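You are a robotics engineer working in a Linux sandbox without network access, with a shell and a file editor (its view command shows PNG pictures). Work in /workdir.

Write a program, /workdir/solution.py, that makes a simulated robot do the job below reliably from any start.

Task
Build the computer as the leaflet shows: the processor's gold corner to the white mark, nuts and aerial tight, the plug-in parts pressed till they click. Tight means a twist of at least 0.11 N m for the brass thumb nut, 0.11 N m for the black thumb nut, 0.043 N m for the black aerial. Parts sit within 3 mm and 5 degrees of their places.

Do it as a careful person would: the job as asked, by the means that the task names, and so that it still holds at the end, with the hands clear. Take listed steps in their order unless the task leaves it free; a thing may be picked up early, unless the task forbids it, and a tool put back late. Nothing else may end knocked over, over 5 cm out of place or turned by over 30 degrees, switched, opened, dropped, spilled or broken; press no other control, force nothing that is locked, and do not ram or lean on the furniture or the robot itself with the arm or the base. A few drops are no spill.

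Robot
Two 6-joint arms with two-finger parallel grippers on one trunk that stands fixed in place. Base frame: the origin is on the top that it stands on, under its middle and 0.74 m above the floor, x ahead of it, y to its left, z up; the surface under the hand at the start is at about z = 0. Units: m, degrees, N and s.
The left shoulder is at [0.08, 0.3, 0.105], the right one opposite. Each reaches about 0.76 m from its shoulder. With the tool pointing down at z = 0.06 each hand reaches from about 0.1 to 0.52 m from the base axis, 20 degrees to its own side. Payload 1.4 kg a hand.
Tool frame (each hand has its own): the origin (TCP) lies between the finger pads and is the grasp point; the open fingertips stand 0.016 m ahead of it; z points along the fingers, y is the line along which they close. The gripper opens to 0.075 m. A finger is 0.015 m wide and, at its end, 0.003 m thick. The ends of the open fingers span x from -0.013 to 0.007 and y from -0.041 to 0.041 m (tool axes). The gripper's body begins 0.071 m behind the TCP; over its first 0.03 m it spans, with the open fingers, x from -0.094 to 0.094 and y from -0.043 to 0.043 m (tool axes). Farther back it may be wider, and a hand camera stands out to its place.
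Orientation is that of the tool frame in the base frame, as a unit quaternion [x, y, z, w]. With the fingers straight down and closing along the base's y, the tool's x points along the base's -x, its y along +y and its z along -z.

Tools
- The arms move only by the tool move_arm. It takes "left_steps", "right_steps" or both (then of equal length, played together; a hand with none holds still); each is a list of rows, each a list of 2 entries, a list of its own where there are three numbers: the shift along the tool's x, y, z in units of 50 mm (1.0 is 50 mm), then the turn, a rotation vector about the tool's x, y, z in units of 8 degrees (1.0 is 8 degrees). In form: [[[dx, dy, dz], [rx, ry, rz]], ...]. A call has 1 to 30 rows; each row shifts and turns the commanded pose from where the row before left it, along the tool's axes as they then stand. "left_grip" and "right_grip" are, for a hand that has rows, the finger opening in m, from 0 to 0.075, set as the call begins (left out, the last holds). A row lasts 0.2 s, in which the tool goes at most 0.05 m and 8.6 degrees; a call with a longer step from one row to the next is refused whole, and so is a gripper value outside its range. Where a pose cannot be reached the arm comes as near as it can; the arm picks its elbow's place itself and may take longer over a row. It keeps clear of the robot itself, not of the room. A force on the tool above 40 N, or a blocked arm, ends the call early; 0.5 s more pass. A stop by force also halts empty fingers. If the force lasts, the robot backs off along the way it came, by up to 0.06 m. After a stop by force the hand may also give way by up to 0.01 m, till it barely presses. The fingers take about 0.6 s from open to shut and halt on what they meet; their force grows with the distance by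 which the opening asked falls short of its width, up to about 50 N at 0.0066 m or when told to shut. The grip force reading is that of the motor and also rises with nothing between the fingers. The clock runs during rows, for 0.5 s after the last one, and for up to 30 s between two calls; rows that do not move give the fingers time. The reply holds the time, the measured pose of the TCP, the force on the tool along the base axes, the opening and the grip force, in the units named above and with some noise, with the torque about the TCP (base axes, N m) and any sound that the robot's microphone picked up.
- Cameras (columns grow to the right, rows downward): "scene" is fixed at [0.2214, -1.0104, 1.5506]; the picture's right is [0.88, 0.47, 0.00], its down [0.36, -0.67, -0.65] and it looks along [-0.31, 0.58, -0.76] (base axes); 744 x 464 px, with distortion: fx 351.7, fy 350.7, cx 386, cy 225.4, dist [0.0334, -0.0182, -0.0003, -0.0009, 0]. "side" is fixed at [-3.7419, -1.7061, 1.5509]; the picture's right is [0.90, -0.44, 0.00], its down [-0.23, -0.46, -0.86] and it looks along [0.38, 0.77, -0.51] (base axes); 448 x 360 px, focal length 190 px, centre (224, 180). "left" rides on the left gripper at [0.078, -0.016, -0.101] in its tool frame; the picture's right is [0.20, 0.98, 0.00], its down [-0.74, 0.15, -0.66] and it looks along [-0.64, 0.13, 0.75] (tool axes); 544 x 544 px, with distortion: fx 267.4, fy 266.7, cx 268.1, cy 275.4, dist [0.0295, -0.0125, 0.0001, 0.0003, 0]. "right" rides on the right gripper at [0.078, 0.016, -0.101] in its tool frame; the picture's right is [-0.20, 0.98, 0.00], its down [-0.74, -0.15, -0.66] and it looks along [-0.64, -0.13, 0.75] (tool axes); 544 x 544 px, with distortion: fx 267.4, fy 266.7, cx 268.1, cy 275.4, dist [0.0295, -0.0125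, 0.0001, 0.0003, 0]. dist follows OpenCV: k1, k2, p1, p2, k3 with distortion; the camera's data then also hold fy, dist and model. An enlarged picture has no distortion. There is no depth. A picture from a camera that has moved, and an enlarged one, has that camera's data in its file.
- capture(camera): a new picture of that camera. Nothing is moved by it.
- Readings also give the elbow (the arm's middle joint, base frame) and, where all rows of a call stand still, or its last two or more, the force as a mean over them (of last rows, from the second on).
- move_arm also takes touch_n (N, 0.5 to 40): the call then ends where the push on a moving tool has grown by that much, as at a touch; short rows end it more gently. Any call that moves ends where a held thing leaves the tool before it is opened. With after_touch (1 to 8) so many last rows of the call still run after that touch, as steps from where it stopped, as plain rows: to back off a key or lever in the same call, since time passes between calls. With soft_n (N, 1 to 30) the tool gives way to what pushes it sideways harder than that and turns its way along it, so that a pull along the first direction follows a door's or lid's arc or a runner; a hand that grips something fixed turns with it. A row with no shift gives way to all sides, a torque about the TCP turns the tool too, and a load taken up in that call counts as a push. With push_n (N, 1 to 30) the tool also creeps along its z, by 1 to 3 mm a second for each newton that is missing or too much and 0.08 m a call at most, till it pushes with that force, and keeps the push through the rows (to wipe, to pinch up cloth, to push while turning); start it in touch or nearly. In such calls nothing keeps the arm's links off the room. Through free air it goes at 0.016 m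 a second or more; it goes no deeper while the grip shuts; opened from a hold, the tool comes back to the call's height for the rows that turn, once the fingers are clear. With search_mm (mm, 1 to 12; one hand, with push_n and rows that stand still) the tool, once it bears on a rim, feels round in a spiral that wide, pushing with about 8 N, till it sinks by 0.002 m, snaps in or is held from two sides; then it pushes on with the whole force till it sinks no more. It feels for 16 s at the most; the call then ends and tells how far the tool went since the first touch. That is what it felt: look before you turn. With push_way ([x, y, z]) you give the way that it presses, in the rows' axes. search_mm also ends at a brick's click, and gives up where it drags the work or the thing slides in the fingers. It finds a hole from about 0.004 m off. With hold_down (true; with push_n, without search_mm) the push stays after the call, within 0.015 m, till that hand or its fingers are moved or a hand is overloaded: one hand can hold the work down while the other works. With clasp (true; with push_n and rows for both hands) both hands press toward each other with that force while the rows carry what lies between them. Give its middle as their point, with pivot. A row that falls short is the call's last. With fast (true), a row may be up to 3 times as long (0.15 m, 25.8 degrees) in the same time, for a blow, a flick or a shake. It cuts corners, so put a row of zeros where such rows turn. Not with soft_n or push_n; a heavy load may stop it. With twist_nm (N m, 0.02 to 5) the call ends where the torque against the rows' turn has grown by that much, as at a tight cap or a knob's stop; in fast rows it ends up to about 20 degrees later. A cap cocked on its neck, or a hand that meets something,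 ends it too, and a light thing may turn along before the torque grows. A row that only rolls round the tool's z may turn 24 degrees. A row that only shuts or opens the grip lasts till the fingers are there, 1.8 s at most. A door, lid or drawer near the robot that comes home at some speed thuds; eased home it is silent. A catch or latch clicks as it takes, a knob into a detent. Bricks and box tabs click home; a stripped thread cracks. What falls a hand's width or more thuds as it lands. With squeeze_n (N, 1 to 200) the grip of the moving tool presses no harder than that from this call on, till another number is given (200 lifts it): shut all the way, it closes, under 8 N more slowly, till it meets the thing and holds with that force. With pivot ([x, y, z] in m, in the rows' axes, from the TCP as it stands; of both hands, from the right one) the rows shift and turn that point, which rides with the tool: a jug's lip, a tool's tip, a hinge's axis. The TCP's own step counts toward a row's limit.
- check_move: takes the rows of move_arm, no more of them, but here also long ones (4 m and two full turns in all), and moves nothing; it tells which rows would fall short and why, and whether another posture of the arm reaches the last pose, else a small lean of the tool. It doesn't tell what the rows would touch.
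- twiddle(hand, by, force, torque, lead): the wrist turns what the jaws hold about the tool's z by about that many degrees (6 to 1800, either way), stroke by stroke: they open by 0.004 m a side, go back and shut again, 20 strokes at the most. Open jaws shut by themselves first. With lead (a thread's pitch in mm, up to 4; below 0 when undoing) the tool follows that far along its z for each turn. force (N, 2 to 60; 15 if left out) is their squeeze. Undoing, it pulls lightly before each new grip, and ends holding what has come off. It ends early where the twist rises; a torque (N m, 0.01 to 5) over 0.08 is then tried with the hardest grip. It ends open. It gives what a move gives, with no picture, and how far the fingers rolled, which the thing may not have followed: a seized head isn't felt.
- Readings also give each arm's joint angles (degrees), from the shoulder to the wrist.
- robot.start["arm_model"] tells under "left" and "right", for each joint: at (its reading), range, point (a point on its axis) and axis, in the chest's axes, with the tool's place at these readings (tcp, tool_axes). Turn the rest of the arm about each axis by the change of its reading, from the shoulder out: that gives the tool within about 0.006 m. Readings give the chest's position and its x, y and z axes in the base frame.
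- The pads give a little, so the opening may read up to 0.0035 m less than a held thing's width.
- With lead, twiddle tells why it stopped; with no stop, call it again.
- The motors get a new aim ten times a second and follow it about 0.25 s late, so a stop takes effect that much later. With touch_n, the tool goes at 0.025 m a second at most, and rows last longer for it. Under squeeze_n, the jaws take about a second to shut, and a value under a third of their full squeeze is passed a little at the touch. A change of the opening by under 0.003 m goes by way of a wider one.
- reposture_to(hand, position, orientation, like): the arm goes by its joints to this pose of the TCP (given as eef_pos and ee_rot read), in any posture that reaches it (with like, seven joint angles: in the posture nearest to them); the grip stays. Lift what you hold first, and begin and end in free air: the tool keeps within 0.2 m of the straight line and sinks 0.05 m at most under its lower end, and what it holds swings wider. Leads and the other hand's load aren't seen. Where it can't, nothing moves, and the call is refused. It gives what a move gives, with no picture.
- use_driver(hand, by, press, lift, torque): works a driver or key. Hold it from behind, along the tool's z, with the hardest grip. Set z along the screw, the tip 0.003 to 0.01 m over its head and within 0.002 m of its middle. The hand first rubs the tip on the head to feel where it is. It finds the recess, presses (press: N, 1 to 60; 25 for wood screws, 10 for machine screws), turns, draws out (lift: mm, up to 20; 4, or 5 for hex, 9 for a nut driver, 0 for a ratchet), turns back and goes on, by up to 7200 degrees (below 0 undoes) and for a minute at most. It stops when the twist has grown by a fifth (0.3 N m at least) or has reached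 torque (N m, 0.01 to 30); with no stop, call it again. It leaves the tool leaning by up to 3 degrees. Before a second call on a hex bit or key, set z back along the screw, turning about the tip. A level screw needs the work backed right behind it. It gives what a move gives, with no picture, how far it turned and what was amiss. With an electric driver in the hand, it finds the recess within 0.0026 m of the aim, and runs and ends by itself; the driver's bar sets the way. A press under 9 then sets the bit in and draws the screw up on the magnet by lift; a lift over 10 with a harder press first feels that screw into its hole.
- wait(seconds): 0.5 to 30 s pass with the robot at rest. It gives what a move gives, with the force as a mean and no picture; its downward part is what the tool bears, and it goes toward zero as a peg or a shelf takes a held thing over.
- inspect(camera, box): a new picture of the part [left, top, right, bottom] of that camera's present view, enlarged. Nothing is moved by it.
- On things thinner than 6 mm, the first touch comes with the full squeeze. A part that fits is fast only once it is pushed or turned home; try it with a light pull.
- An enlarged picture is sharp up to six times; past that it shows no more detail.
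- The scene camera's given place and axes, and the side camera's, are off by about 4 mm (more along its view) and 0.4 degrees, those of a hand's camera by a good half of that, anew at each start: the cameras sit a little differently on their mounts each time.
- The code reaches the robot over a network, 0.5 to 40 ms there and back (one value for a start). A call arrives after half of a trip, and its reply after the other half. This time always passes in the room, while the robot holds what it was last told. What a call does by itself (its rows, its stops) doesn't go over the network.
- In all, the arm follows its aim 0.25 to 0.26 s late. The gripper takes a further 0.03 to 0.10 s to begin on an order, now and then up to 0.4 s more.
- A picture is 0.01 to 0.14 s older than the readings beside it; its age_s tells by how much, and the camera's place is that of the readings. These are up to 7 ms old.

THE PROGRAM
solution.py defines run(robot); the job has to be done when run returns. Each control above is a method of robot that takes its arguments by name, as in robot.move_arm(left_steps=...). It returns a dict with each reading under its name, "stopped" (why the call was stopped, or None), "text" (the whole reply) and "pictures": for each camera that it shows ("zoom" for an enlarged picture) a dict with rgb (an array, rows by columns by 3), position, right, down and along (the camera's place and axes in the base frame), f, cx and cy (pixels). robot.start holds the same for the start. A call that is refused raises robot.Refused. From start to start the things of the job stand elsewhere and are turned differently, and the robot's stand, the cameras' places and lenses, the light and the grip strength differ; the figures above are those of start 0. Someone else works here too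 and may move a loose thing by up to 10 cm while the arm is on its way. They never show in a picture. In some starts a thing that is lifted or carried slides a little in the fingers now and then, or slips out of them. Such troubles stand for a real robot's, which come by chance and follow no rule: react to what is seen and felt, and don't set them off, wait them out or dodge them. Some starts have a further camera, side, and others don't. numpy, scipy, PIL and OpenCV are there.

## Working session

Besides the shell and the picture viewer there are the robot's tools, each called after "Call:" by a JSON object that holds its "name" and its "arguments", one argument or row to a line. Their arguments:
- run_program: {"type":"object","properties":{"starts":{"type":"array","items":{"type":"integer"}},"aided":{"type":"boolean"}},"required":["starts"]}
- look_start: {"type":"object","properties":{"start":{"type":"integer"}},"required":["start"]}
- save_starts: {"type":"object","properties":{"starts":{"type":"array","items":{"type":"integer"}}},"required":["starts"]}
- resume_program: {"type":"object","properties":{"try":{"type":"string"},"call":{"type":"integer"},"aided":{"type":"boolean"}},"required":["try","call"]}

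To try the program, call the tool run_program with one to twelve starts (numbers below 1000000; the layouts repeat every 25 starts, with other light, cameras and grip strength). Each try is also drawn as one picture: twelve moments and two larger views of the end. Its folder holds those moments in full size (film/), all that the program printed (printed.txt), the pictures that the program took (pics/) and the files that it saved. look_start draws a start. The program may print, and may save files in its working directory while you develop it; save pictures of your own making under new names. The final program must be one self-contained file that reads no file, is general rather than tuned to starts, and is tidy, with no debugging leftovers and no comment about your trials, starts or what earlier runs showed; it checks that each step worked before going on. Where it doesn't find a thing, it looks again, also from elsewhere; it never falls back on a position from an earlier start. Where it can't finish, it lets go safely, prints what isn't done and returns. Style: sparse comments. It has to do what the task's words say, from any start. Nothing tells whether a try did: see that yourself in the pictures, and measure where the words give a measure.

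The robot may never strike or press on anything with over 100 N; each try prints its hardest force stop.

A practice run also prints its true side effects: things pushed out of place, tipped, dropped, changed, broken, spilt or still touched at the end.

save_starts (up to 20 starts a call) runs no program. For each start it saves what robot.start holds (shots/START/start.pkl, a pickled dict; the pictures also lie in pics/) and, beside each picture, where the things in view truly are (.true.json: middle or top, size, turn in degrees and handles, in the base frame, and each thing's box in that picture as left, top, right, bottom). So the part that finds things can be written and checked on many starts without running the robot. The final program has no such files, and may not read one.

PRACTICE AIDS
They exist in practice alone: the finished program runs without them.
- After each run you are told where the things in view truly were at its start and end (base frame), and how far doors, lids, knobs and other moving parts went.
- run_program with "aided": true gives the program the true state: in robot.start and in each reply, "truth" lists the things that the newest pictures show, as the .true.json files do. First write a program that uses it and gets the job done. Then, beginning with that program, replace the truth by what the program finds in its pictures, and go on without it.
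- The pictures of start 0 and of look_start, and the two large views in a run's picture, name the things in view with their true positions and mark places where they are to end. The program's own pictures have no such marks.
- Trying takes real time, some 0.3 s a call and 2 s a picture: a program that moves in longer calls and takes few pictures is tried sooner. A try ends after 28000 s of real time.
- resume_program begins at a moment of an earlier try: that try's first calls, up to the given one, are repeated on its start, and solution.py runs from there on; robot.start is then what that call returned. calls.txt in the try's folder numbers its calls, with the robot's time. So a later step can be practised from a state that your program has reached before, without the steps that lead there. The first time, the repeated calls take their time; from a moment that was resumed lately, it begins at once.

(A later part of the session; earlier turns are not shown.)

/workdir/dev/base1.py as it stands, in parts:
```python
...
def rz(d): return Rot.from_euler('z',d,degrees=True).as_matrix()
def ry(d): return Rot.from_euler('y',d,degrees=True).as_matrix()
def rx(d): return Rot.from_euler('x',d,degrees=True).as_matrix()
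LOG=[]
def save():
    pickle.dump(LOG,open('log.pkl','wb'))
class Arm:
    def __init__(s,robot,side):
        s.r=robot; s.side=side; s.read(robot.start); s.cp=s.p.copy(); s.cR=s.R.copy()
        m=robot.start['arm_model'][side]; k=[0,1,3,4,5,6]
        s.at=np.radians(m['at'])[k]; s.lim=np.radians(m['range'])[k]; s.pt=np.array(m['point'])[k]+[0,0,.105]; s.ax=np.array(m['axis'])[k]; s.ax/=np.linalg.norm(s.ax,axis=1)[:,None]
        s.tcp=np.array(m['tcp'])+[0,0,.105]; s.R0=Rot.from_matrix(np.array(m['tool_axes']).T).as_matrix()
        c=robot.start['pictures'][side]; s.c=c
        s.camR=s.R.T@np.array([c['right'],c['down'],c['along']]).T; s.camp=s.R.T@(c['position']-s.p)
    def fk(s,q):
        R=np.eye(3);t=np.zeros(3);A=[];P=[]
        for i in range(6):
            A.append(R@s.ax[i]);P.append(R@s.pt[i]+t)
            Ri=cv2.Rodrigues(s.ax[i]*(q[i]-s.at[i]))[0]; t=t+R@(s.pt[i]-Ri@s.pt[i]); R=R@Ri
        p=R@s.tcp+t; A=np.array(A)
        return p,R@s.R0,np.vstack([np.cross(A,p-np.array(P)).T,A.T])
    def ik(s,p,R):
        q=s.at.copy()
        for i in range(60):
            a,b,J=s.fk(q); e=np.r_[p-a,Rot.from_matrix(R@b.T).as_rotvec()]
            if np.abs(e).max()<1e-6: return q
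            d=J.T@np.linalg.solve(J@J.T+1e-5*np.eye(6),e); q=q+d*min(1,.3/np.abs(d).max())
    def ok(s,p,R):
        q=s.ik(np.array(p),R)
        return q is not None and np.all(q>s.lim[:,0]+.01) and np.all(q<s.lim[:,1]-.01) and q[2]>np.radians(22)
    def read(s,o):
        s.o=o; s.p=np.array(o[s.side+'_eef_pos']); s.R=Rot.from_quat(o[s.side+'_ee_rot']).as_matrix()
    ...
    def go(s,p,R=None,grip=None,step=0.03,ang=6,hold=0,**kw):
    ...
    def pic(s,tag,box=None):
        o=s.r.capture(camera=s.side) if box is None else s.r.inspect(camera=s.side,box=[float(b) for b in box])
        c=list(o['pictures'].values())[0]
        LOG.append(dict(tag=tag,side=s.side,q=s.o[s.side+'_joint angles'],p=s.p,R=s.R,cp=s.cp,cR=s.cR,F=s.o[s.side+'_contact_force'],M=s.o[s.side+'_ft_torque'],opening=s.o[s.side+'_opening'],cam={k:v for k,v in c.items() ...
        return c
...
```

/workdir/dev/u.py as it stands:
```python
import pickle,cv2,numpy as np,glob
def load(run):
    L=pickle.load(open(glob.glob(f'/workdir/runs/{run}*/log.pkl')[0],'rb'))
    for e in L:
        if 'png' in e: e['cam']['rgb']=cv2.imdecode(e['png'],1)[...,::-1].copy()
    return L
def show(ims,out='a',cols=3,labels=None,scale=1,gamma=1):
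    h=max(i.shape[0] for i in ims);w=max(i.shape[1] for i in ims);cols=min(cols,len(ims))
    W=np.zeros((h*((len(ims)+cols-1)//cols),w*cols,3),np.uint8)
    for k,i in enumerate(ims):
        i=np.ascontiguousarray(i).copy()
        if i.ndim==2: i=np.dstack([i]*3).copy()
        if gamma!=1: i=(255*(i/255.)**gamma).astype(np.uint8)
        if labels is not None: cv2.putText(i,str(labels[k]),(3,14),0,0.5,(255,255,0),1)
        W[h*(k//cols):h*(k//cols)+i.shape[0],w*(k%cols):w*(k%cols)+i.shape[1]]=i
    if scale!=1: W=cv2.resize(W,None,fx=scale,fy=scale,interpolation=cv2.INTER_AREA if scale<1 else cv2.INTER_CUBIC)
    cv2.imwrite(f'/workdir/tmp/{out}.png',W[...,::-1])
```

View /workdir/tmp/a.png

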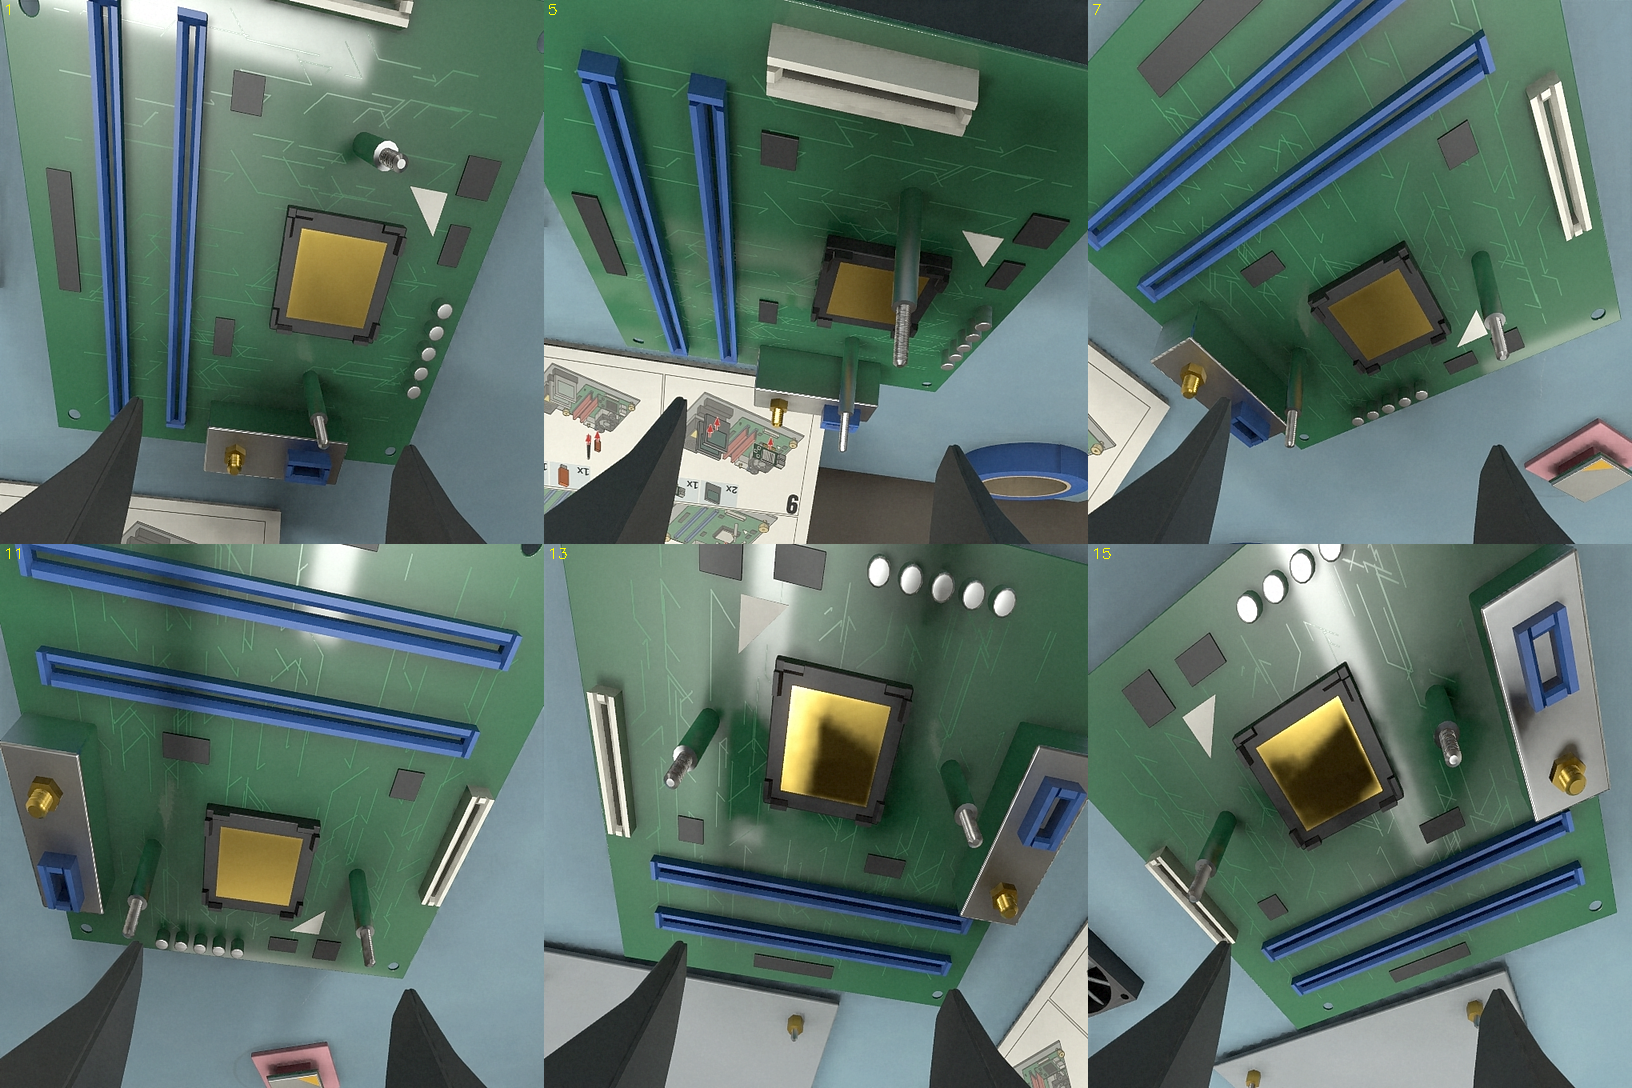

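```bash
cd /workdir; mkdir -p src; cat > src/a_geo.py <<'E'
"""Builds the spare PC of the leaflet with two arms, guided by the hand cameras."""
import cv2
import numpy as np
from scipy.spatial.transform import Rotation

MM = 0.001
DEG = np.pi / 180
UP = np.array([0.0, 0.0, 1.0])
DOWN = np.diag([-1.0, 1.0, -1.0])


# ---------------------------------------------------------------- poses

def rot(vector):
    return cv2.Rodrigues(np.asarray(vector, float))[0]


def rotvec(matrix):
    return Rotation.from_matrix(matrix[:3, :3]).as_rotvec()


def pose(position=(0, 0, 0), rotation=None):
    result = np.eye(4)
    result[:3, 3] = position
    if rotation is not None:
        result[:3, :3] = rotation
    return result


def at(x=0.0, y=0.0, z=0.0, yaw=0.0):
    """A pose from millimetres and degrees."""
    return pose(np.array([x, y, z]) * MM, rot(UP * yaw * DEG))


def inv(t):
    return pose(-t[:3, :3].T @ t[:3, 3], t[:3, :3].T)


def apply(t, points):
    return np.asarray(points) @ t[:3, :3].T + t[:3, 3]


def nudged(t, twist):
    """The pose t, shifted and turned in its own axes."""
    return t @ pose(twist[:3], rot(twist[3:]))


def twist_between(a, b):
    step = inv(a) @ b
    return np.r_[step[:3, 3], rotvec(step)]


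def yaw_of(t):
    return np.arctan2(-t[0, 1], t[1, 1]) / DEG


def wrap(angle, period=360.0):
    return (angle + period / 2) % period - period / 2


def unit(v):
    return v / np.maximum(np.linalg.norm(v, axis=-1, keepdims=True), 1e-12)


def spread(x, y, z, roll, pitch, yaw):
    """The information matrix of a pose known to so many millimetres and degrees."""
    return np.diag(np.r_[np.array([x, y, z]) * MM, np.array([roll, pitch, yaw]) * DEG] ** -2.0)
E
cat > src/b_shape.py <<'E'


# ---------------------------------------------------------------- shapes

class Shape:
    """Edges and solids of a rigid thing, given in millimetres in its own frame."""

    def __init__(self, spacing=2.0):
        self.spacing = spacing
        self.points = np.zeros((0, 3))
        self.tangents = np.zeros((0, 3))
        self.radii = np.zeros(0)
        self.boxes = []
        self.rods = []

    def add(self, points, tangents, radii=0.0):
        self.points = np.vstack([self.points, points * MM])
        self.tangents = np.vstack([self.tangents, np.broadcast_to(unit(tangents), points.shape)])
        self.radii = np.r_[self.radii, np.broadcast_to(radii, len(points)) * MM]
        return self

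    def fractions(self, length):
        count = max(2, int(length / self.spacing + 0.37))
        return (np.arange(count) + 0.5) / count

    def line(self, a, b):
        a, b = np.array(a, float), np.array(b, float)
        return self.add(a + np.outer(self.fractions(np.linalg.norm(b - a)), b - a), b - a)

    def loop(self, corners):
        for a, b in zip(corners, corners[1:] + corners[:1]):
            self.line(a, b)
        return self

    def rect(self, x, y, dx, dy, z):
        return self.loop([(x + i * dx / 2, y + j * dy / 2, z) for i, j in ((-1, -1), (1, -1), (1, 1), (-1, 1))])

    def circle(self, x, y, radius, z):
        angle = 2 * np.pi * self.fractions(max(2 * np.pi * radius, 12 * self.spacing))
        c, s = np.cos(angle), np.sin(angle)
        return self.add(np.c_[x + radius * c, y + radius * s, z + 0 * c], np.c_[-s, c, 0 * c])

    def solid(self, x, y, dx, dy, z0, z1):
        self.boxes.append(np.array([[x - dx / 2, y - dy / 2, z0], [x + dx / 2, y + dy / 2, z1]]) * MM)
        return self

    def cage(self, x, y, dx, dy, z0, z1):
        self.rect(x, y, dx, dy, z0).rect(x, y, dx, dy, z1)
        if z1 - z0 > 3:
            for cx in (x - dx / 2, x + dx / 2):
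                for cy in (y - dy / 2, y + dy / 2):
                    self.line((cx, cy, z0), (cx, cy, z1))
        return self

    def box(self, *extent):
        return self.cage(*extent).solid(*extent)

    def well(self, x, y, dx, dy, wall, z0, z1):
        """Four walls round an opening of dx by dy."""
        self.cage(x, y, dx + 2 * wall, dy + 2 * wall, z0, z1).rect(x, y, dx, dy, z1)
        for side in (-0.5, 0.5):
            self.solid(x + side * (dx + wall), y, wall, dy + 2 * wall, z0, z1)
            self.solid(x, y + side * (dy + wall), dx + 2 * wall, wall, z0, z1)
        return self

    def flanks(self, x, y, r0, r1, z0, z1):
        part = self.fractions(z1 - z0)
        for side in (-1, 1):
            self.add(np.c_[x + 0 * part, y + 0 * part, z0 + (z1 - z0) * part], UP, side * (r0 + (r1 - r0) * part))
        self.rods.append(np.array([x, y, min(r0, r1), z0, z1]) * MM)
        return self

    def rod(self, x, y, radius, z0, z1):
        return self.flanks(x, y, radius, radius, z0, z1).circle(x, y, radius, z0).circle(x, y, radius, z1)

    def edges(self, eye):
        """Edge points as seen from eye, where the flanks of round things are outlines."""
        flat = (eye - self.points) * [1, 1, 0]
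        toward = unit(flat)
        sine = np.clip(self.radii / np.maximum(np.linalg.norm(flat, axis=1), 1e-9), -1, 1)[:, None]
        return self.points + self.radii[:, None] * (toward * sine + np.cross(UP, toward) * np.sqrt(1 - sine ** 2))

    def hides(self, eye, points, margin):
        """Which points lie behind the solids, these being grown by margin."""
        ray = points - eye
        ray[np.abs(ray) < 1e-9] = 1e-9
        hidden = np.zeros(len(points), bool)
        for low, high in self.boxes:
            a, b = (low - margin - eye) / ray, (high + margin - eye) / ray
            hidden |= np.minimum(a, b).max(1).clip(0) < np.minimum(np.maximum(a, b).min(1), 1)
        length = (ray[:, :2] ** 2).sum(1)
        for x, y, radius, z0, z1 in self.rods:
            start = eye[:2] - (x, y)
            middle = -(ray[:, :2] @ start) / length
            half = np.sqrt(np.maximum(middle ** 2 - (start @ start - (radius + margin) ** 2) / length, 0))
            a, b = (z0 - margin - eye[2]) / ray[:, 2], (z1 + margin - eye[2]) / ray[:, 2]
            hidden |= np.maximum(middle - half, np.minimum(a, b)).clip(0) < np.minimum(middle + half, np.maximum(a, b)).clip(None, 1)
        return hidden
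E
cat > src/d_vision.py <<'E'


# ---------------------------------------------------------------- vision

class View:
    """One picture, freed of distortion, with the camera's pose."""

    def __init__(self, picture, camera):
        self.camera = camera
        self.focal = np.array([picture["f"], picture.get("fy", picture["f"])], float)
        self.centre = np.array([picture["cx"], picture["cy"]], float)
        self.rgb = np.ascontiguousarray(picture["rgb"])
        if "dist" in picture:
            matrix = np.array([[self.focal[0], 0, self.centre[0]], [0, self.focal[1], self.centre[1]], [0, 0, 1]])
            maps = cv2.initUndistortRectifyMap(matrix, np.asarray(picture["dist"], float), None, matrix,
                                               self.rgb.shape[1::-1], cv2.CV_32FC1)
            self.rgb = cv2.remap(self.rgb, *maps, cv2.INTER_CUBIC, borderMode=cv2.BORDER_REPLICATE)
        self.image = cv2.GaussianBlur(self.rgb.astype(np.float32), (0, 0), 0.7)
        self.clear = np.zeros(self.rgb.shape[:2], np.uint8)
        self.clear[4:-4, 4:-4] = 1

    def pixels(self, local):
        return local[..., :2] / np.maximum(local[..., 2:], 0.005) * self.focal + self.centre

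    def project(self, points):
        return self.pixels(apply(inv(self.camera), points))

    def shows(self, pixels):
        x = np.clip(pixels[..., 0], 0, self.clear.shape[1] - 1).astype(int)
        y = np.clip(pixels[..., 1], 0, self.clear.shape[0] - 1).astype(int)
        return self.clear[y, x] > 0

    def on_level(self, pixels, height):
        """Where the pixels' rays meet a level plane."""
        pixels = np.atleast_2d(pixels)
        rays = np.c_[(pixels - self.centre) / self.focal, np.ones(len(pixels))] @ self.camera[:3, :3].T
        return self.camera[:3, 3] + rays * (height - self.camera[2, 3]) / np.minimum(rays[:, 2:], -1e-3)

    def outline(self, shape, place, others=()):
        """The shape's edge points that are in sight, with their tangents, in its own frame."""
        eye = (inv(place) @ self.camera)[:3, 3]
        points = shape.edges(eye)
        keep = np.flatnonzero(self.shows(self.project(apply(place, points))))
        keep = keep[~shape.hides(eye, points[keep], -0.04 * MM)]
        for other, other_place in others:
            into = inv(other_place) @ place
            keep = keep[~other.hides(apply(into, eye), apply(into, points[keep]), 0.4 * MM)]
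        return points[keep], shape.tangents[keep]

    def normals(self, place, points, tangents):
        pixels = self.project(apply(place, points))
        along = unit(self.project(apply(place, points + tangents * 1e-4)) - pixels)
        return pixels, along[:, ::-1] * [-1, 1]

    def steps(self, pixels, normals, reach, count=5):
        """The strongest steps in colour along each normal: their offsets and weights."""
        offsets = np.arange(-reach - 2, reach + 3)
        grid = pixels[:, None] + offsets[:, None] * normals[:, None]
        along = (normals[:, ::-1] * [-1, 1])[:, None]
        profile = sum(cv2.remap(self.image, (grid + k * along).astype(np.float32), None, cv2.INTER_LINEAR,
                                borderMode=cv2.BORDER_REPLICATE) for k in (-3, -1.5, 0, 1.5, 3)) / 5
        slope = np.linalg.norm(profile[:, 2:] - profile[:, :-2], axis=2)
        before, here, after = slope[:, :-2], slope[:, 1:-1], slope[:, 2:]
        contrast = here / (6 + 0.05 * profile[:, 2:-2].mean(2))
        weight = np.where((here > before) & (here >= after), np.clip(contrast - 0.6, 0, None), 0)
        weight = weight / (weight + 1) * here / (cv2.dilate(here, np.ones((1, 7))) + 1e-6)
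        where = offsets[2:-2] + 0.5 * (before - after) / np.minimum(before + after - 2 * here, -1e-6)
        best = np.argsort(-weight, axis=1)[:, :count]
        weight = np.take_along_axis(weight, best, 1)
        return np.where(weight > 0, np.take_along_axis(where, best, 1), 0), weight

    def jacobian(self, place, points, normals):
        """How the edge points move along their normals as the thing is nudged."""
        into = inv(self.camera) @ place
        local = apply(into, points)
        flat = normals * self.focal / local[:, 2:]
        pull = np.c_[flat, -(flat * local[:, :2]).sum(1) / local[:, 2]] @ into[:3, :3]
        return np.c_[pull, np.cross(points, pull)]


class Fit:
    """A fitted pose, its information matrix, and the share and number of edge points that were found."""

    def __init__(self, place, info, share, count):
        self.place, self.info, self.share, self.count = place, info, share, count


def match(offsets, weights, moved, width):
    """Each edge point's likely offset among its candidates, and the trust in it."""
    likely = weights * np.exp(-0.5 * ((offsets - moved[:, None]) / width[:, None]) ** 2)
    total = likely.sum(1)
    return (likely * offsets).sum(1) / (total + 1e-12), total / (total + 0.15)


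def fit_edges(views, shape, place, prior, reach, others=(), anchor=None):
    """Moves a shape from place onto the edges in the views, looking up to reach (mm) aside."""
    anchor = place if anchor is None else anchor
    result = Fit(place, np.zeros((6, 6)), 0.0, 0)
    for scale in (1.0, 0.4, 0.0):
        parts = []
        for view in views:
            points, tangents = view.outline(shape, place, others)
            if len(points) > 3:
                pixels, normals = view.normals(place, points, tangents)
                depth = np.median(apply(inv(view.camera) @ place, points)[:, 2])
                span = float(np.clip(scale * reach * MM * view.focal[0] / depth, 2.5, 60))
                parts.append((*view.steps(pixels, normals, int(span) + 2), view.jacobian(place, points, normals),
                              np.full(len(points), span / 2)))
        if not parts:
            return Fit(place, np.zeros((6, 6)), 0.0, 0)
        offsets, weights, jacobian, widest = (np.concatenate(part) for part in zip(*parts))
        back, twist = twist_between(place, anchor), np.zeros(6)
        for shrink in 0.85 ** np.arange(10):
            aim, trust = match(offsets, weights, jacobian @ twist, np.maximum(widest * shrink, 0.8))
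            info = (jacobian.T * trust) @ jacobian / 1.5 ** 2
            twist = np.linalg.solve(info + prior, jacobian.T @ (trust * aim) / 1.5 ** 2 + prior @ back)
        place = nudged(place, twist)
        result = Fit(place, info, float(np.mean(trust > 0.4)), int(np.sum(trust > 0.4)))
    return result
E
cat >> dev/u.py <<'E'
for _f in sorted(glob.glob('/workdir/src/[a-y]_*.py')): exec(compile(open(_f).read(),_f,'exec'))
np.set_printoptions(suppress=True,linewidth=200,precision=3)
def camT(c): return pose(c['position'],Rotation.from_matrix(np.array([c['right'],c['down'],c['along']]).T).as_matrix())
def V(e): return View(e['cam'],camT(e['cam']))
def draw(v,items,k=1,gamma=.8,crop=None):
    im=cv2.resize((255*(v.rgb/255.)**gamma).astype(np.uint8),None,fx=k,fy=k,interpolation=cv2.INTER_CUBIC)
    for n,(s,p) in enumerate(items):
        pts,_=v.outline(s,p,[it for m,it in enumerate(items) if m!=n])
        for x,y in (v.project(apply(p,pts))+.5)*k-.5:
            cv2.circle(im,(int(x*16),int(y*16)),10,[(255,0,0),(255,0,255),(0,255,0),(255,255,0),(0,255,255)][n%5],-1,cv2.LINE_AA,4)
    return im
def rectify(v,place,z,x0,x1,y0,y1,k=6,grid=10,axes='xy',gamma=.7):
    a,b=np.meshgrid(np.arange(x0,x1,1/k),np.arange(y1,y0,-1/k))
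    P={'xy':np.dstack([a,b,z+0*a]),'xz':np.dstack([a,z+0*a,b]),'yz':np.dstack([z+0*a,a,b])}[axes]
    px=v.project(apply(place,P*MM)).astype(np.float32)
    im=cv2.remap((255*(v.rgb/255.)**gamma).astype(np.uint8),px,None,cv2.INTER_CUBIC); o=im.copy()
    for x in range(int(np.ceil(x0/grid)*grid),int(x1),grid): cv2.line(o,(int((x-x0)*k),0),(int((x-x0)*k),9999),(255,255,0),1)
    for y in range(int(np.ceil(y0/grid)*grid),int(y1),grid): cv2.line(o,(0,int((y1-y)*k)),(9999,int((y1-y)*k)),(255,255,0),1)
    im=cv2.addWeighted(im,.7,o,.3,0)
    for x in range(int(np.ceil(x0/grid)*grid),int(x1),grid): cv2.putText(im,str(x),(int((x-x0)*k)+1,im.shape[0]-3),0,.4,(255,0,0),1)
    for y in range(int(np.ceil(y0/grid)*grid),int(y1),grid): cv2.putText(im,str(y),(1,int((y1-y)*k)-2),0,.4,(255,0,0),1)
    return im
def truth(e,name,n=0):
    t=[t for t in e['truth'] if t['name']==name][n]
    return at(t['centre'][0]*1000,t['centre'][1]*1000,t['foot_top_z'][0]*1000,t['yaw']+90)
def tw(t): return np.r_[t[:3]/MM,t[3:]/DEG].round(2)
E
cd dev; cat > t1.py <<'E'
from u import *
L=load('007_start1')
S=Shape(3).rect(0,0,170,170,0)
P=truth(L[0],'main board')@at(z=2)
ims=[];R=[]
for i in (0,2,10):
    v=V(L[i]); f=fit_edges([v],S,P,spread(10,10,10,4,4,4),20); f=fit_edges([v],S,f.place,spread(10,10,10,4,4,4),8); print(f.share,tw(twist_between(P,f.place)))
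    ims.append(draw(v,[(S,P),(S,f.place)])); R.append(rectify(V(L[i+1]),f.place,0,-90,90,-90,90,k=5))
show(ims);show([R[0],R[2]],'b')
E
python3 t1.py
```

```text
0.8089171974522293 [-8.31  0.99  0.06 -9.82 -1.32  0.47]
0.875 [ 4.34 -4.96  1.96 -2.15 -1.77 -0.27]
0.8607594936708861 [ 3.2  -3.87 -0.78 -1.91 -1.83  0.57]
```

View /workdir/tmp/a.png

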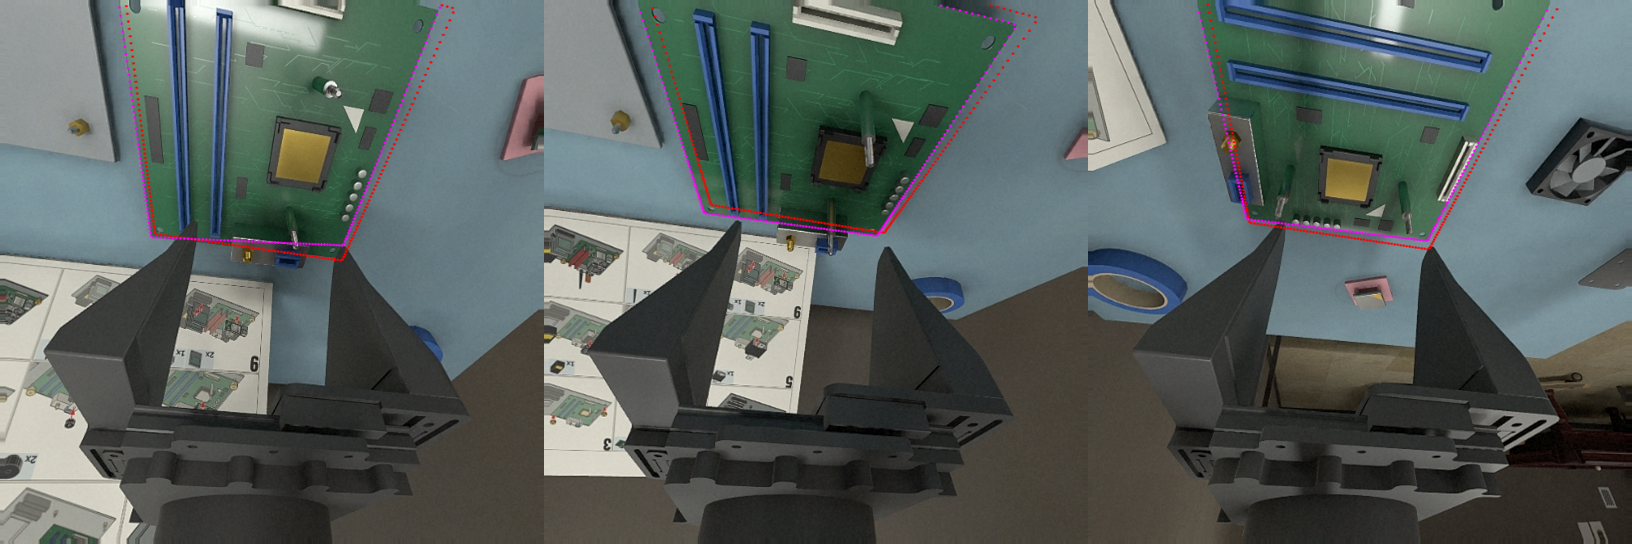

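View /workdir/tmp/b.png

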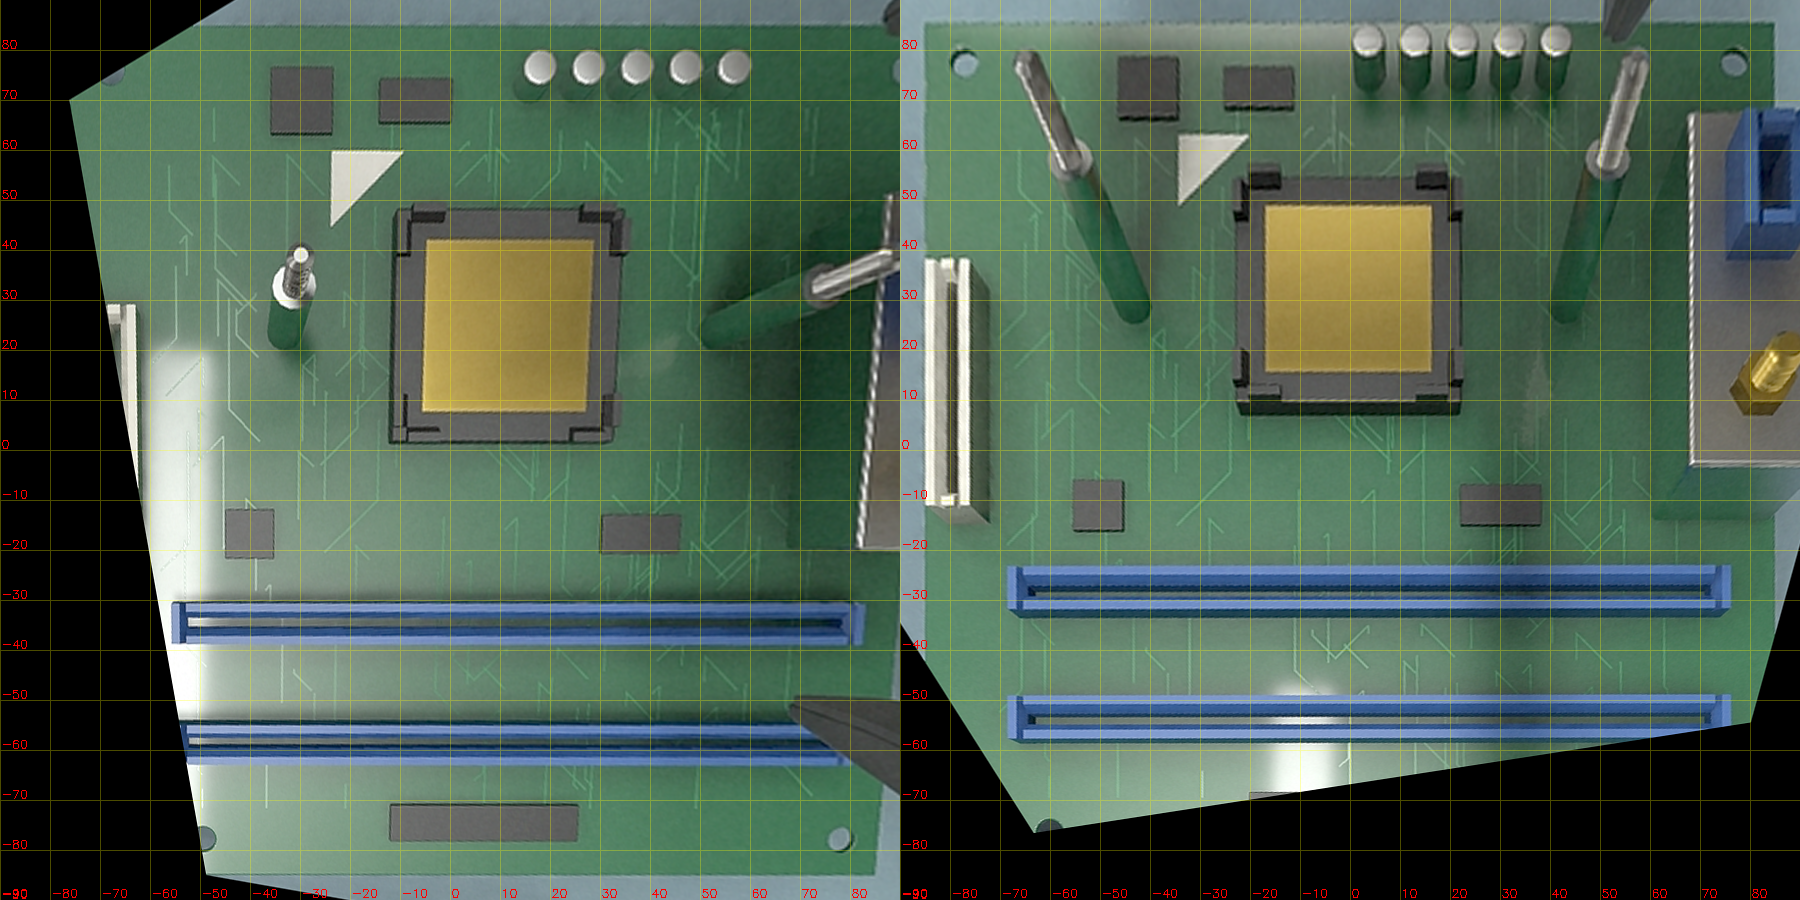

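```bash
cd /workdir; cat >> dev/base1.py <<'E'
    def say(s):
        o=s.o
        extra=[l for l in o['text'].split('\n') if not l.startswith(('t:','left_','right_','chest','left joints','right joints'))]
        print(s.side,'t',o['t'],'cmd',np.round(s.cp,4),'err',np.round((s.p-s.cp)*1000,1),np.round(np.degrees(Rot.from_matrix(s.R@s.cR.T).as_rotvec()),2),o['stopped'],o[s.side+'_contact_force'],o[s.side+'_ft_torque'],o[s.side+'_joint angles'],o[s.side+'_opening'],extra,file=open('log.txt','a'))
        if extra or o['stopped']: print(s.side,o['t'],o['stopped'],extra); s.cp=s.p.copy(); s.cR=s.R.copy(); return True
    def jgo(s,p,R,hold=2):
        q0=s.ik(s.cp,s.cR);q1=s.ik(np.array(p),R)
        n=int(np.degrees(np.abs(q1-q0).max())/4+np.linalg.norm(p-s.cp)/.1)+1
        rows=[]
        for k in range(1,n+1):
            a,b,_=s.fk(q0+(q1-q0)*k/n); rows+=s.rows(a,b,.045,8)
        rows+=[[[0,0,0],[0,0,0]]]*hold
        for i in range(0,len(rows),30):
            s.read(s.r.move_arm(**{s.side+'_steps':rows[i:i+30]}))
            if s.say(): return False
        return True
    def view(s,tag,target,d,yaw,tilt,radius,row=130,zmin=0.1,full=True,roll=0):
        R=rz(yaw)@ry(-tilt)@rx(roll)@DOWN
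        ray=np.array([0,(row-275)/267.,1]);ray/=np.linalg.norm(ray)
        for k in range(12):
            while True:
                p=np.array(target)-R@(s.camp+s.camR@ray*d)
                if p[2]>=zmin: break
                d+=0.005
            if s.ok(p,R): break
            u=p-s.pt[0];u[2]=0;u/=np.linalg.norm(u)
            R=cv2.Rodrigues(np.cross(u,[0,0,1])*np.radians(3))[0]@R
        else: print('skip',tag,yaw,tilt); return
        if not s.jgo(p,R): return
        if full: s.pic(tag)
        if radius:
            h=min(row,max(46,radius/d*267*1.3+10))
            s.pic(tag,[268-h,row-h,268+h,row+h])
E
cat dev/base1.py - > solution.py <<'E'
def run(robot):
  try:
    L=Arm(robot,'left');R=Arm(robot,'right')
    def T(name):
        out={}
        for tr in [robot.start['truth']]+[e['truth'] for e in LOG]:
            for t in tr:
                if t['name']==name: out[tuple(t['centre'])]=1
        return [np.array(c) for c in out]
    for A,sg in ((L,1),(R,-1)):
        for g in (0.075,0.06,0.045,0.03,0.015,0,0.075):
            A.go(A.cp,grip=g,hold=3); A.pic('finger'); A.pic('finger',[170,190,370,390])
        for r,az,z,lean in [(0.3,35,0.2,14),(0.2,60,0.2,10),(0.2,0,0.2,10),(0.2,-55,0.2,10),(0.33,-35,0.22,22),(0.33,0,0.22,22)]:
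            p=A.pt[0]*[1,1,0]+rz(az*sg)@[r,0,z]
            A.jgo(p,rz(az*sg)@ry(-lean)@DOWN); A.pic('scan')
    b=T('main board')[0]; b[2]=0.03
    for yaw,tilt in [(0,5),(0,35),(50,15),(100,10),(100,35),(-50,15),(-100,10),(-100,35)]:
        L.view('board',b,0.24,yaw,tilt,0.1,row=140,zmin=0.11)
    for nm,rad in (('processor',0.03),('cooling fan',0.04),('heat sink',0.055)):
        c=T(nm)[0]; az=np.degrees(np.arctan2(c[1]-0.3,c[0]-0.06))
        for yaw,tilt in [(-100,35),(-100,0),(-50,10),(0,0),(50,10),(100,0),(100,35)]:
            L.view(nm,c,0.17,az+yaw,tilt,rad,row=150,zmin=0.1)
    for A,sg in ((L,-1),(R,1)):
        for tg in ([0.35,0,0.01],[0.33,-0.08,0.01]):
            for yaw,tilt in [(-50,10),(0,10),(45,10),(45,35),(90,15),(130,10)]:
                A.view('frame',tg,0.26 if tg[1]==0 else .2,yaw*sg,tilt,0.1,row=140,zmin=0.13)
        A.jgo([0.3,-sg*0.3,0.17],ry(-15)@DOWN)
    s=T('parts stand')[0]; s[2]=0.04
    for yaw,tilt in [(-100,35),(-100,0),(-50,15),(0,0),(0,35),(50,15),(100,0),(100,35)]:
        R.view('stand',s,0.24,yaw,tilt,0.1,row=140,zmin=0.14)
    for nm,rad in (('power supply',0.055),('brass thumb nut',0.015),('black thumb nut',0.015)):
        c=max(T(nm),key=lambda c:np.hypot(c[0]-.06,c[1]+.3)); az=np.degrees(np.arctan2(c[1]+0.3,c[0]-0.06))
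        for yaw,tilt in [(-100,30),(-80,0),(0,0),(80,0),(100,30)]:
            R.view(nm,c,0.17,az+yaw,tilt,rad,row=150,zmin=0.135)
    print(T('brass thumb nut'),T('black thumb nut'))
  finally:
    save()
E
```

```text
(no output)
```

Call:
{"name": "run_program", "arguments": {
  "starts": [1,4,20],
  "aided": true
}}

```text
start 1: the program ran to its end; ended at 351 s after 259 calls; force stops 0; side effects: none; picture: runs/008_start1/film.png
truly, at the start (base frame, m): main board middle [0.415, 0.258, 0.05], turned -88.0 degrees; processor middle [0.356, 0.468, 0.018], turned 26.0 degrees; heat sink middle [0.13, 0.171, 0.02], turned -34.0 degrees; power supply middle [0.16, -0.19, 0.023], turned -22.0 degrees; memory stick middle [0.417, -0.219, 0.025], turned -85.0 degrees; disk drive middle [0.491, -0.317, 0.058], turned -85.0 degrees; black thumb nut middle [0.289, -0.416, 0.008], turned -112.0 degrees; memory stick middle [0.42, -0.255, 0.025], turned -85.0 degrees; disk drive middle [0.45, -0.32, 0.058], turned -85.0 degrees; cooling fan middle [0.231, 0.251, 0.008], turned -92.0 degrees; network card middle [0.402, -0.324, 0.039], turned -85.0 degrees; orange boot stick middle [0.36, -0.302, 0.034], turned -85.0 degrees; black aerial middle [0.364, -0.352, 0.058], turned -85.0 degrees; parts stand middle [0.422, -0.285, 0.013], turned -85.0 degrees; pink block middle [0.356, 0.468, 0.008], turned -64.0 degrees; computer frame middle [0.35, 0.0, 0.016], turned -90.0 degrees
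truly, at the end (base frame, m): main board middle [0.415, 0.258, 0.05], turned -88.0 degrees; processor middle [0.356, 0.468, 0.018], turned 26.0 degrees; heat sink middle [0.13, 0.171, 0.02], turned -34.0 degrees; power supply middle [0.16, -0.19, 0.023], turned -22.0 degrees; brass thumb nut middle [0.285, -0.271, 0.008], turned -108.0 degrees; black thumb nut middle [0.212, -0.363, 0.008], turned -62.0 degrees; memory stick middle [0.417, -0.219, 0.025], turned -85.0 degrees; disk drive middle [0.491, -0.317, 0.058], turned -85.0 degrees; brass thumb nut middle [0.215, -0.303, 0.008], turned -113.0 degrees; black thumb nut middle [0.289, -0.416, 0.008], turned -112.0 degrees; memory stick middle [0.42, -0.255, 0.025], turned -85.0 degrees; disk drive middle [0.45, -0.32, 0.058], turned -85.0 degrees; cooling fan middle [0.231, 0.251, 0.008], turned -92.0 degrees; network card middle [0.402, -0.324, 0.039], turned -85.0 degrees; orange boot stick middle [0.36, -0.302, 0.034], turned -85.0 degrees; black aerial middle [0.364, -0.352, 0.058], turned -85.0 degrees
skip board 100 35
skip processor -70.42216131873866 35
skip processor 129.57783868126134 35
skip cooling fan -115.98963973731259 35
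skip cooling fan 84.01036026268741 35
skip heat sink -161.51416391023304 35
skip heat sink 38.48583608976696 35
skip stand -100 35
skip stand 100 35
skip power supply -52.27368900609374 30
skip power supply 147.72631099390625 30
skip brass thumb nut -92.65570071049733 30
skip brass thumb nut 107.34429928950267 30
skip black thumb nut -126.86450374409462 30
skip black thumb nut 73.13549625590538 30
[array([ 0.285, -0.271,  0.008]), array([ 0.215, -0.303,  0.008])] [array([ 0.289, -0.416,  0.008]), array([ 0.212, -0.363,  0.008])]

start 4: the program ran to its end; ended at 339 s after 256 calls; force stops 0; side effects: none; picture: runs/008_start4/film.png
truly, at the start (base frame, m): main board middle [0.393, 0.271, 0.05], turned -90.0 degrees; processor middle [0.36, 0.431, 0.018], turned 35.0 degrees; heat sink middle [0.197, 0.247, 0.02], turned 28.0 degrees; black thumb nut middle [0.291, -0.352, 0.008], turned -86.0 degrees; memory stick middle [0.422, -0.216, 0.025], turned -93.0 degrees; disk drive middle [0.483, -0.323, 0.058], turned -93.0 degrees; black thumb nut middle [0.387, -0.445, 0.008], turned -111.0 degrees; memory stick middle [0.42, -0.252, 0.025], turned -93.0 degrees; disk drive middle [0.441, -0.321, 0.058], turned -93.0 degrees; cooling fan middle [0.228, 0.379, 0.008], turned -84.0 degrees; network card middle [0.393, -0.317, 0.039], turned -93.0 degrees; orange boot stick middle [0.354, -0.29, 0.034], turned -93.0 degrees; black aerial middle [0.352, -0.34, 0.058], turned -93.0 degrees; parts stand middle [0.419, -0.282, 0.013], turned -93.0 degrees; pink block middle [0.36, 0.431, 0.008], turned -55.0 degrees; computer frame middle [0.35, 0.0, 0.016], turned -90.0 degrees
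truly, at the end (base frame, m): main board middle [0.393, 0.271, 0.05], turned -90.0 degrees; processor middle [0.36, 0.431, 0.018], turned 35.0 degrees; heat sink middle [0.197, 0.247, 0.02], turned 28.0 degrees; power supply middle [0.159, -0.134, 0.023], turned -29.0 degrees; brass thumb nut middle [0.175, -0.335, 0.008], turned -126.0 degrees; black thumb nut middle [0.291, -0.352, 0.008], turned -86.0 degrees; memory stick middle [0.422, -0.216, 0.025], turned -93.0 degrees; disk drive middle [0.483, -0.323, 0.058], turned -93.0 degrees; brass thumb nut middle [0.183, -0.265, 0.008], turned -62.0 degrees; black thumb nut middle [0.387, -0.445, 0.008], turned -111.0 degrees; memory stick middle [0.42, -0.252, 0.025], turned -93.0 degrees; disk drive middle [0.441, -0.321, 0.058], turned -93.0 degrees; cooling fan middle [0.228, 0.379, 0.008], turned -84.0 degrees; network card middle [0.393, -0.317, 0.039], turned -93.0 degrees; orange boot stick middle [0.354, -0.29, 0.034], turned -93.0 degrees; black aerial middle [0.352, -0.34, 0.058], turned -93.0 degrees
skip board 100 35
skip board -100 35
skip processor -76.41071026665901 35
skip processor 123.58928973334099 35
skip cooling fan -74.81530289636646 35
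skip cooling fan 125.18469710363354 35
skip heat sink -121.14952609192306 35
skip heat sink 78.85047390807694 35
skip stand -100 35
skip stand 100 35
skip power supply -40.811239289350254 30
skip power supply 159.18876071064975 30
skip brass thumb nut -84.11614626607894 30
skip brass thumb nut 115.88385373392106 30
skip black thumb nut -123.91369893853157 30
skip black thumb nut 76.08630106146843 30
[array([ 0.175, -0.335,  0.008]), array([ 0.183, -0.265,  0.008])] [array([ 0.291, -0.352,  0.008]), array([ 0.387, -0.445,  0.008])]

start 20: the program ran to its end; ended at 355 s after 262 calls; force stops 0; side effects: none; picture: runs/008_start20/film.png
truly, at the start (base frame, m): main board middle [0.425, 0.266, 0.05], turned -87.0 degrees; processor middle [0.395, 0.455, 0.018], turned -9.0 degrees; heat sink middle [0.277, 0.257, 0.02], turned -7.0 degrees; power supply middle [0.158, -0.211, 0.023], turned 12.0 degrees; memory stick middle [0.419, -0.23, 0.025], turned -100.0 degrees; disk drive middle [0.467, -0.343, 0.058], turned -100.0 degrees; memory stick middle [0.413, -0.265, 0.025], turned -100.0 degrees; disk drive middle [0.425, -0.336, 0.058], turned -100.0 degrees; cooling fan middle [0.192, 0.387, 0.008], turned -77.0 degrees; network card middle [0.378, -0.327, 0.039], turned -100.0 degrees; orange boot stick middle [0.343, -0.296, 0.034], turned -100.0 degrees; black aerial middle [0.334, -0.345, 0.058], turned -100.0 degrees; parts stand middle [0.408, -0.295, 0.013], turned -100.0 degrees; board rest middle [0.425, 0.266, 0.011], turned -87.0 degrees; pink block middle [0.395, 0.455, 0.008], turned -99.0 degrees; leaflet middle [0.637, 0.118, 0.133], turned -89.0 degrees
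truly, at the end (base frame, m): main board middle [0.425, 0.266, 0.05], turned -87.0 degrees; heat sink middle [0.277, 0.257, 0.02], turned -7.0 degrees; power supply middle [0.158, -0.211, 0.023], turned 12.0 degrees; brass thumb nut middle [0.158, -0.293, 0.008], turned -101.0 degrees; black thumb nut middle [0.237, -0.237, 0.008], turned -84.0 degrees; memory stick middle [0.419, -0.23, 0.025], turned -100.0 degrees; disk drive middle [0.467, -0.343, 0.058], turned -100.0 degrees; brass thumb nut middle [0.138, -0.381, 0.008], turned -125.0 degrees; black thumb nut middle [0.18, -0.386, 0.008], turned -84.0 degrees; memory stick middle [0.413, -0.265, 0.025], turned -100.0 degrees; disk drive middle [0.425, -0.336, 0.058], turned -100.0 degrees; cooling fan middle [0.192, 0.387, 0.008], turned -77.0 degrees; network card middle [0.378, -0.327, 0.039], turned -100.0 degrees; orange boot stick middle [0.343, -0.296, 0.034], turned -100.0 degrees; black aerial middle [0.334, -0.345, 0.058], turned -100.0 degrees; board rest middle [0.425, 0.266, 0.011], turned -87.0 degrees
skip board 100 35
skip board -100 35
skip cooling fan -66.6114864238885 35
skip cooling fan 133.3885135761115 35
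skip heat sink -111.20834431892649 35
skip heat sink 88.79165568107351 35
skip stand -100 35
skip stand 100 35
skip power supply -57.75542470050276 30
skip power supply 142.24457529949723 30
skip brass thumb nut -146.0809241866607 30
skip brass thumb nut 53.91907581333931 30
skip black thumb nut -80.40771810894847 30
skip black thumb nut 119.59228189105153 30
[array([ 0.138, -0.381,  0.008]), array([ 0.158, -0.293,  0.008])] [array([ 0.237, -0.237,  0.008]), array([ 0.18 , -0.386,  0.008])]
```

```bash
cd /workdir/dev; python3 -c "
from u import *
L=load('008_start1')
d={}
for i,e in enumerate(L): d.setdefault((e['tag'],e['side']),[]).append(i)
print({k:(v[0],v[-1]) for k,v in d.items()})
k=[1,7,11,21,27,31]
show([L[i]['cam']['rgb'] for i in k],labels=k,gamma=.6)
"
```

```text
{('finger', 'left'): (0, 13), ('scan', 'left'): (14, 19), ('finger', 'right'): (20, 33), ('scan', 'right'): (34, 39), ('board', 'left'): (40, 53), ('processor', 'left'): (54, 63), ('cooling fan', 'left'): (64, 73), ('heat sink', 'left'): (74, 83), ('frame', 'left'): (84, 107), ('frame', 'right'): (108, 131), ('stand', 'right'): (132, 143), ('power supply', 'right'): (144, 149), ('brass thumb nut', 'right'): (150, 155), ('black thumb nut', 'right'): (156, 161)}
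```

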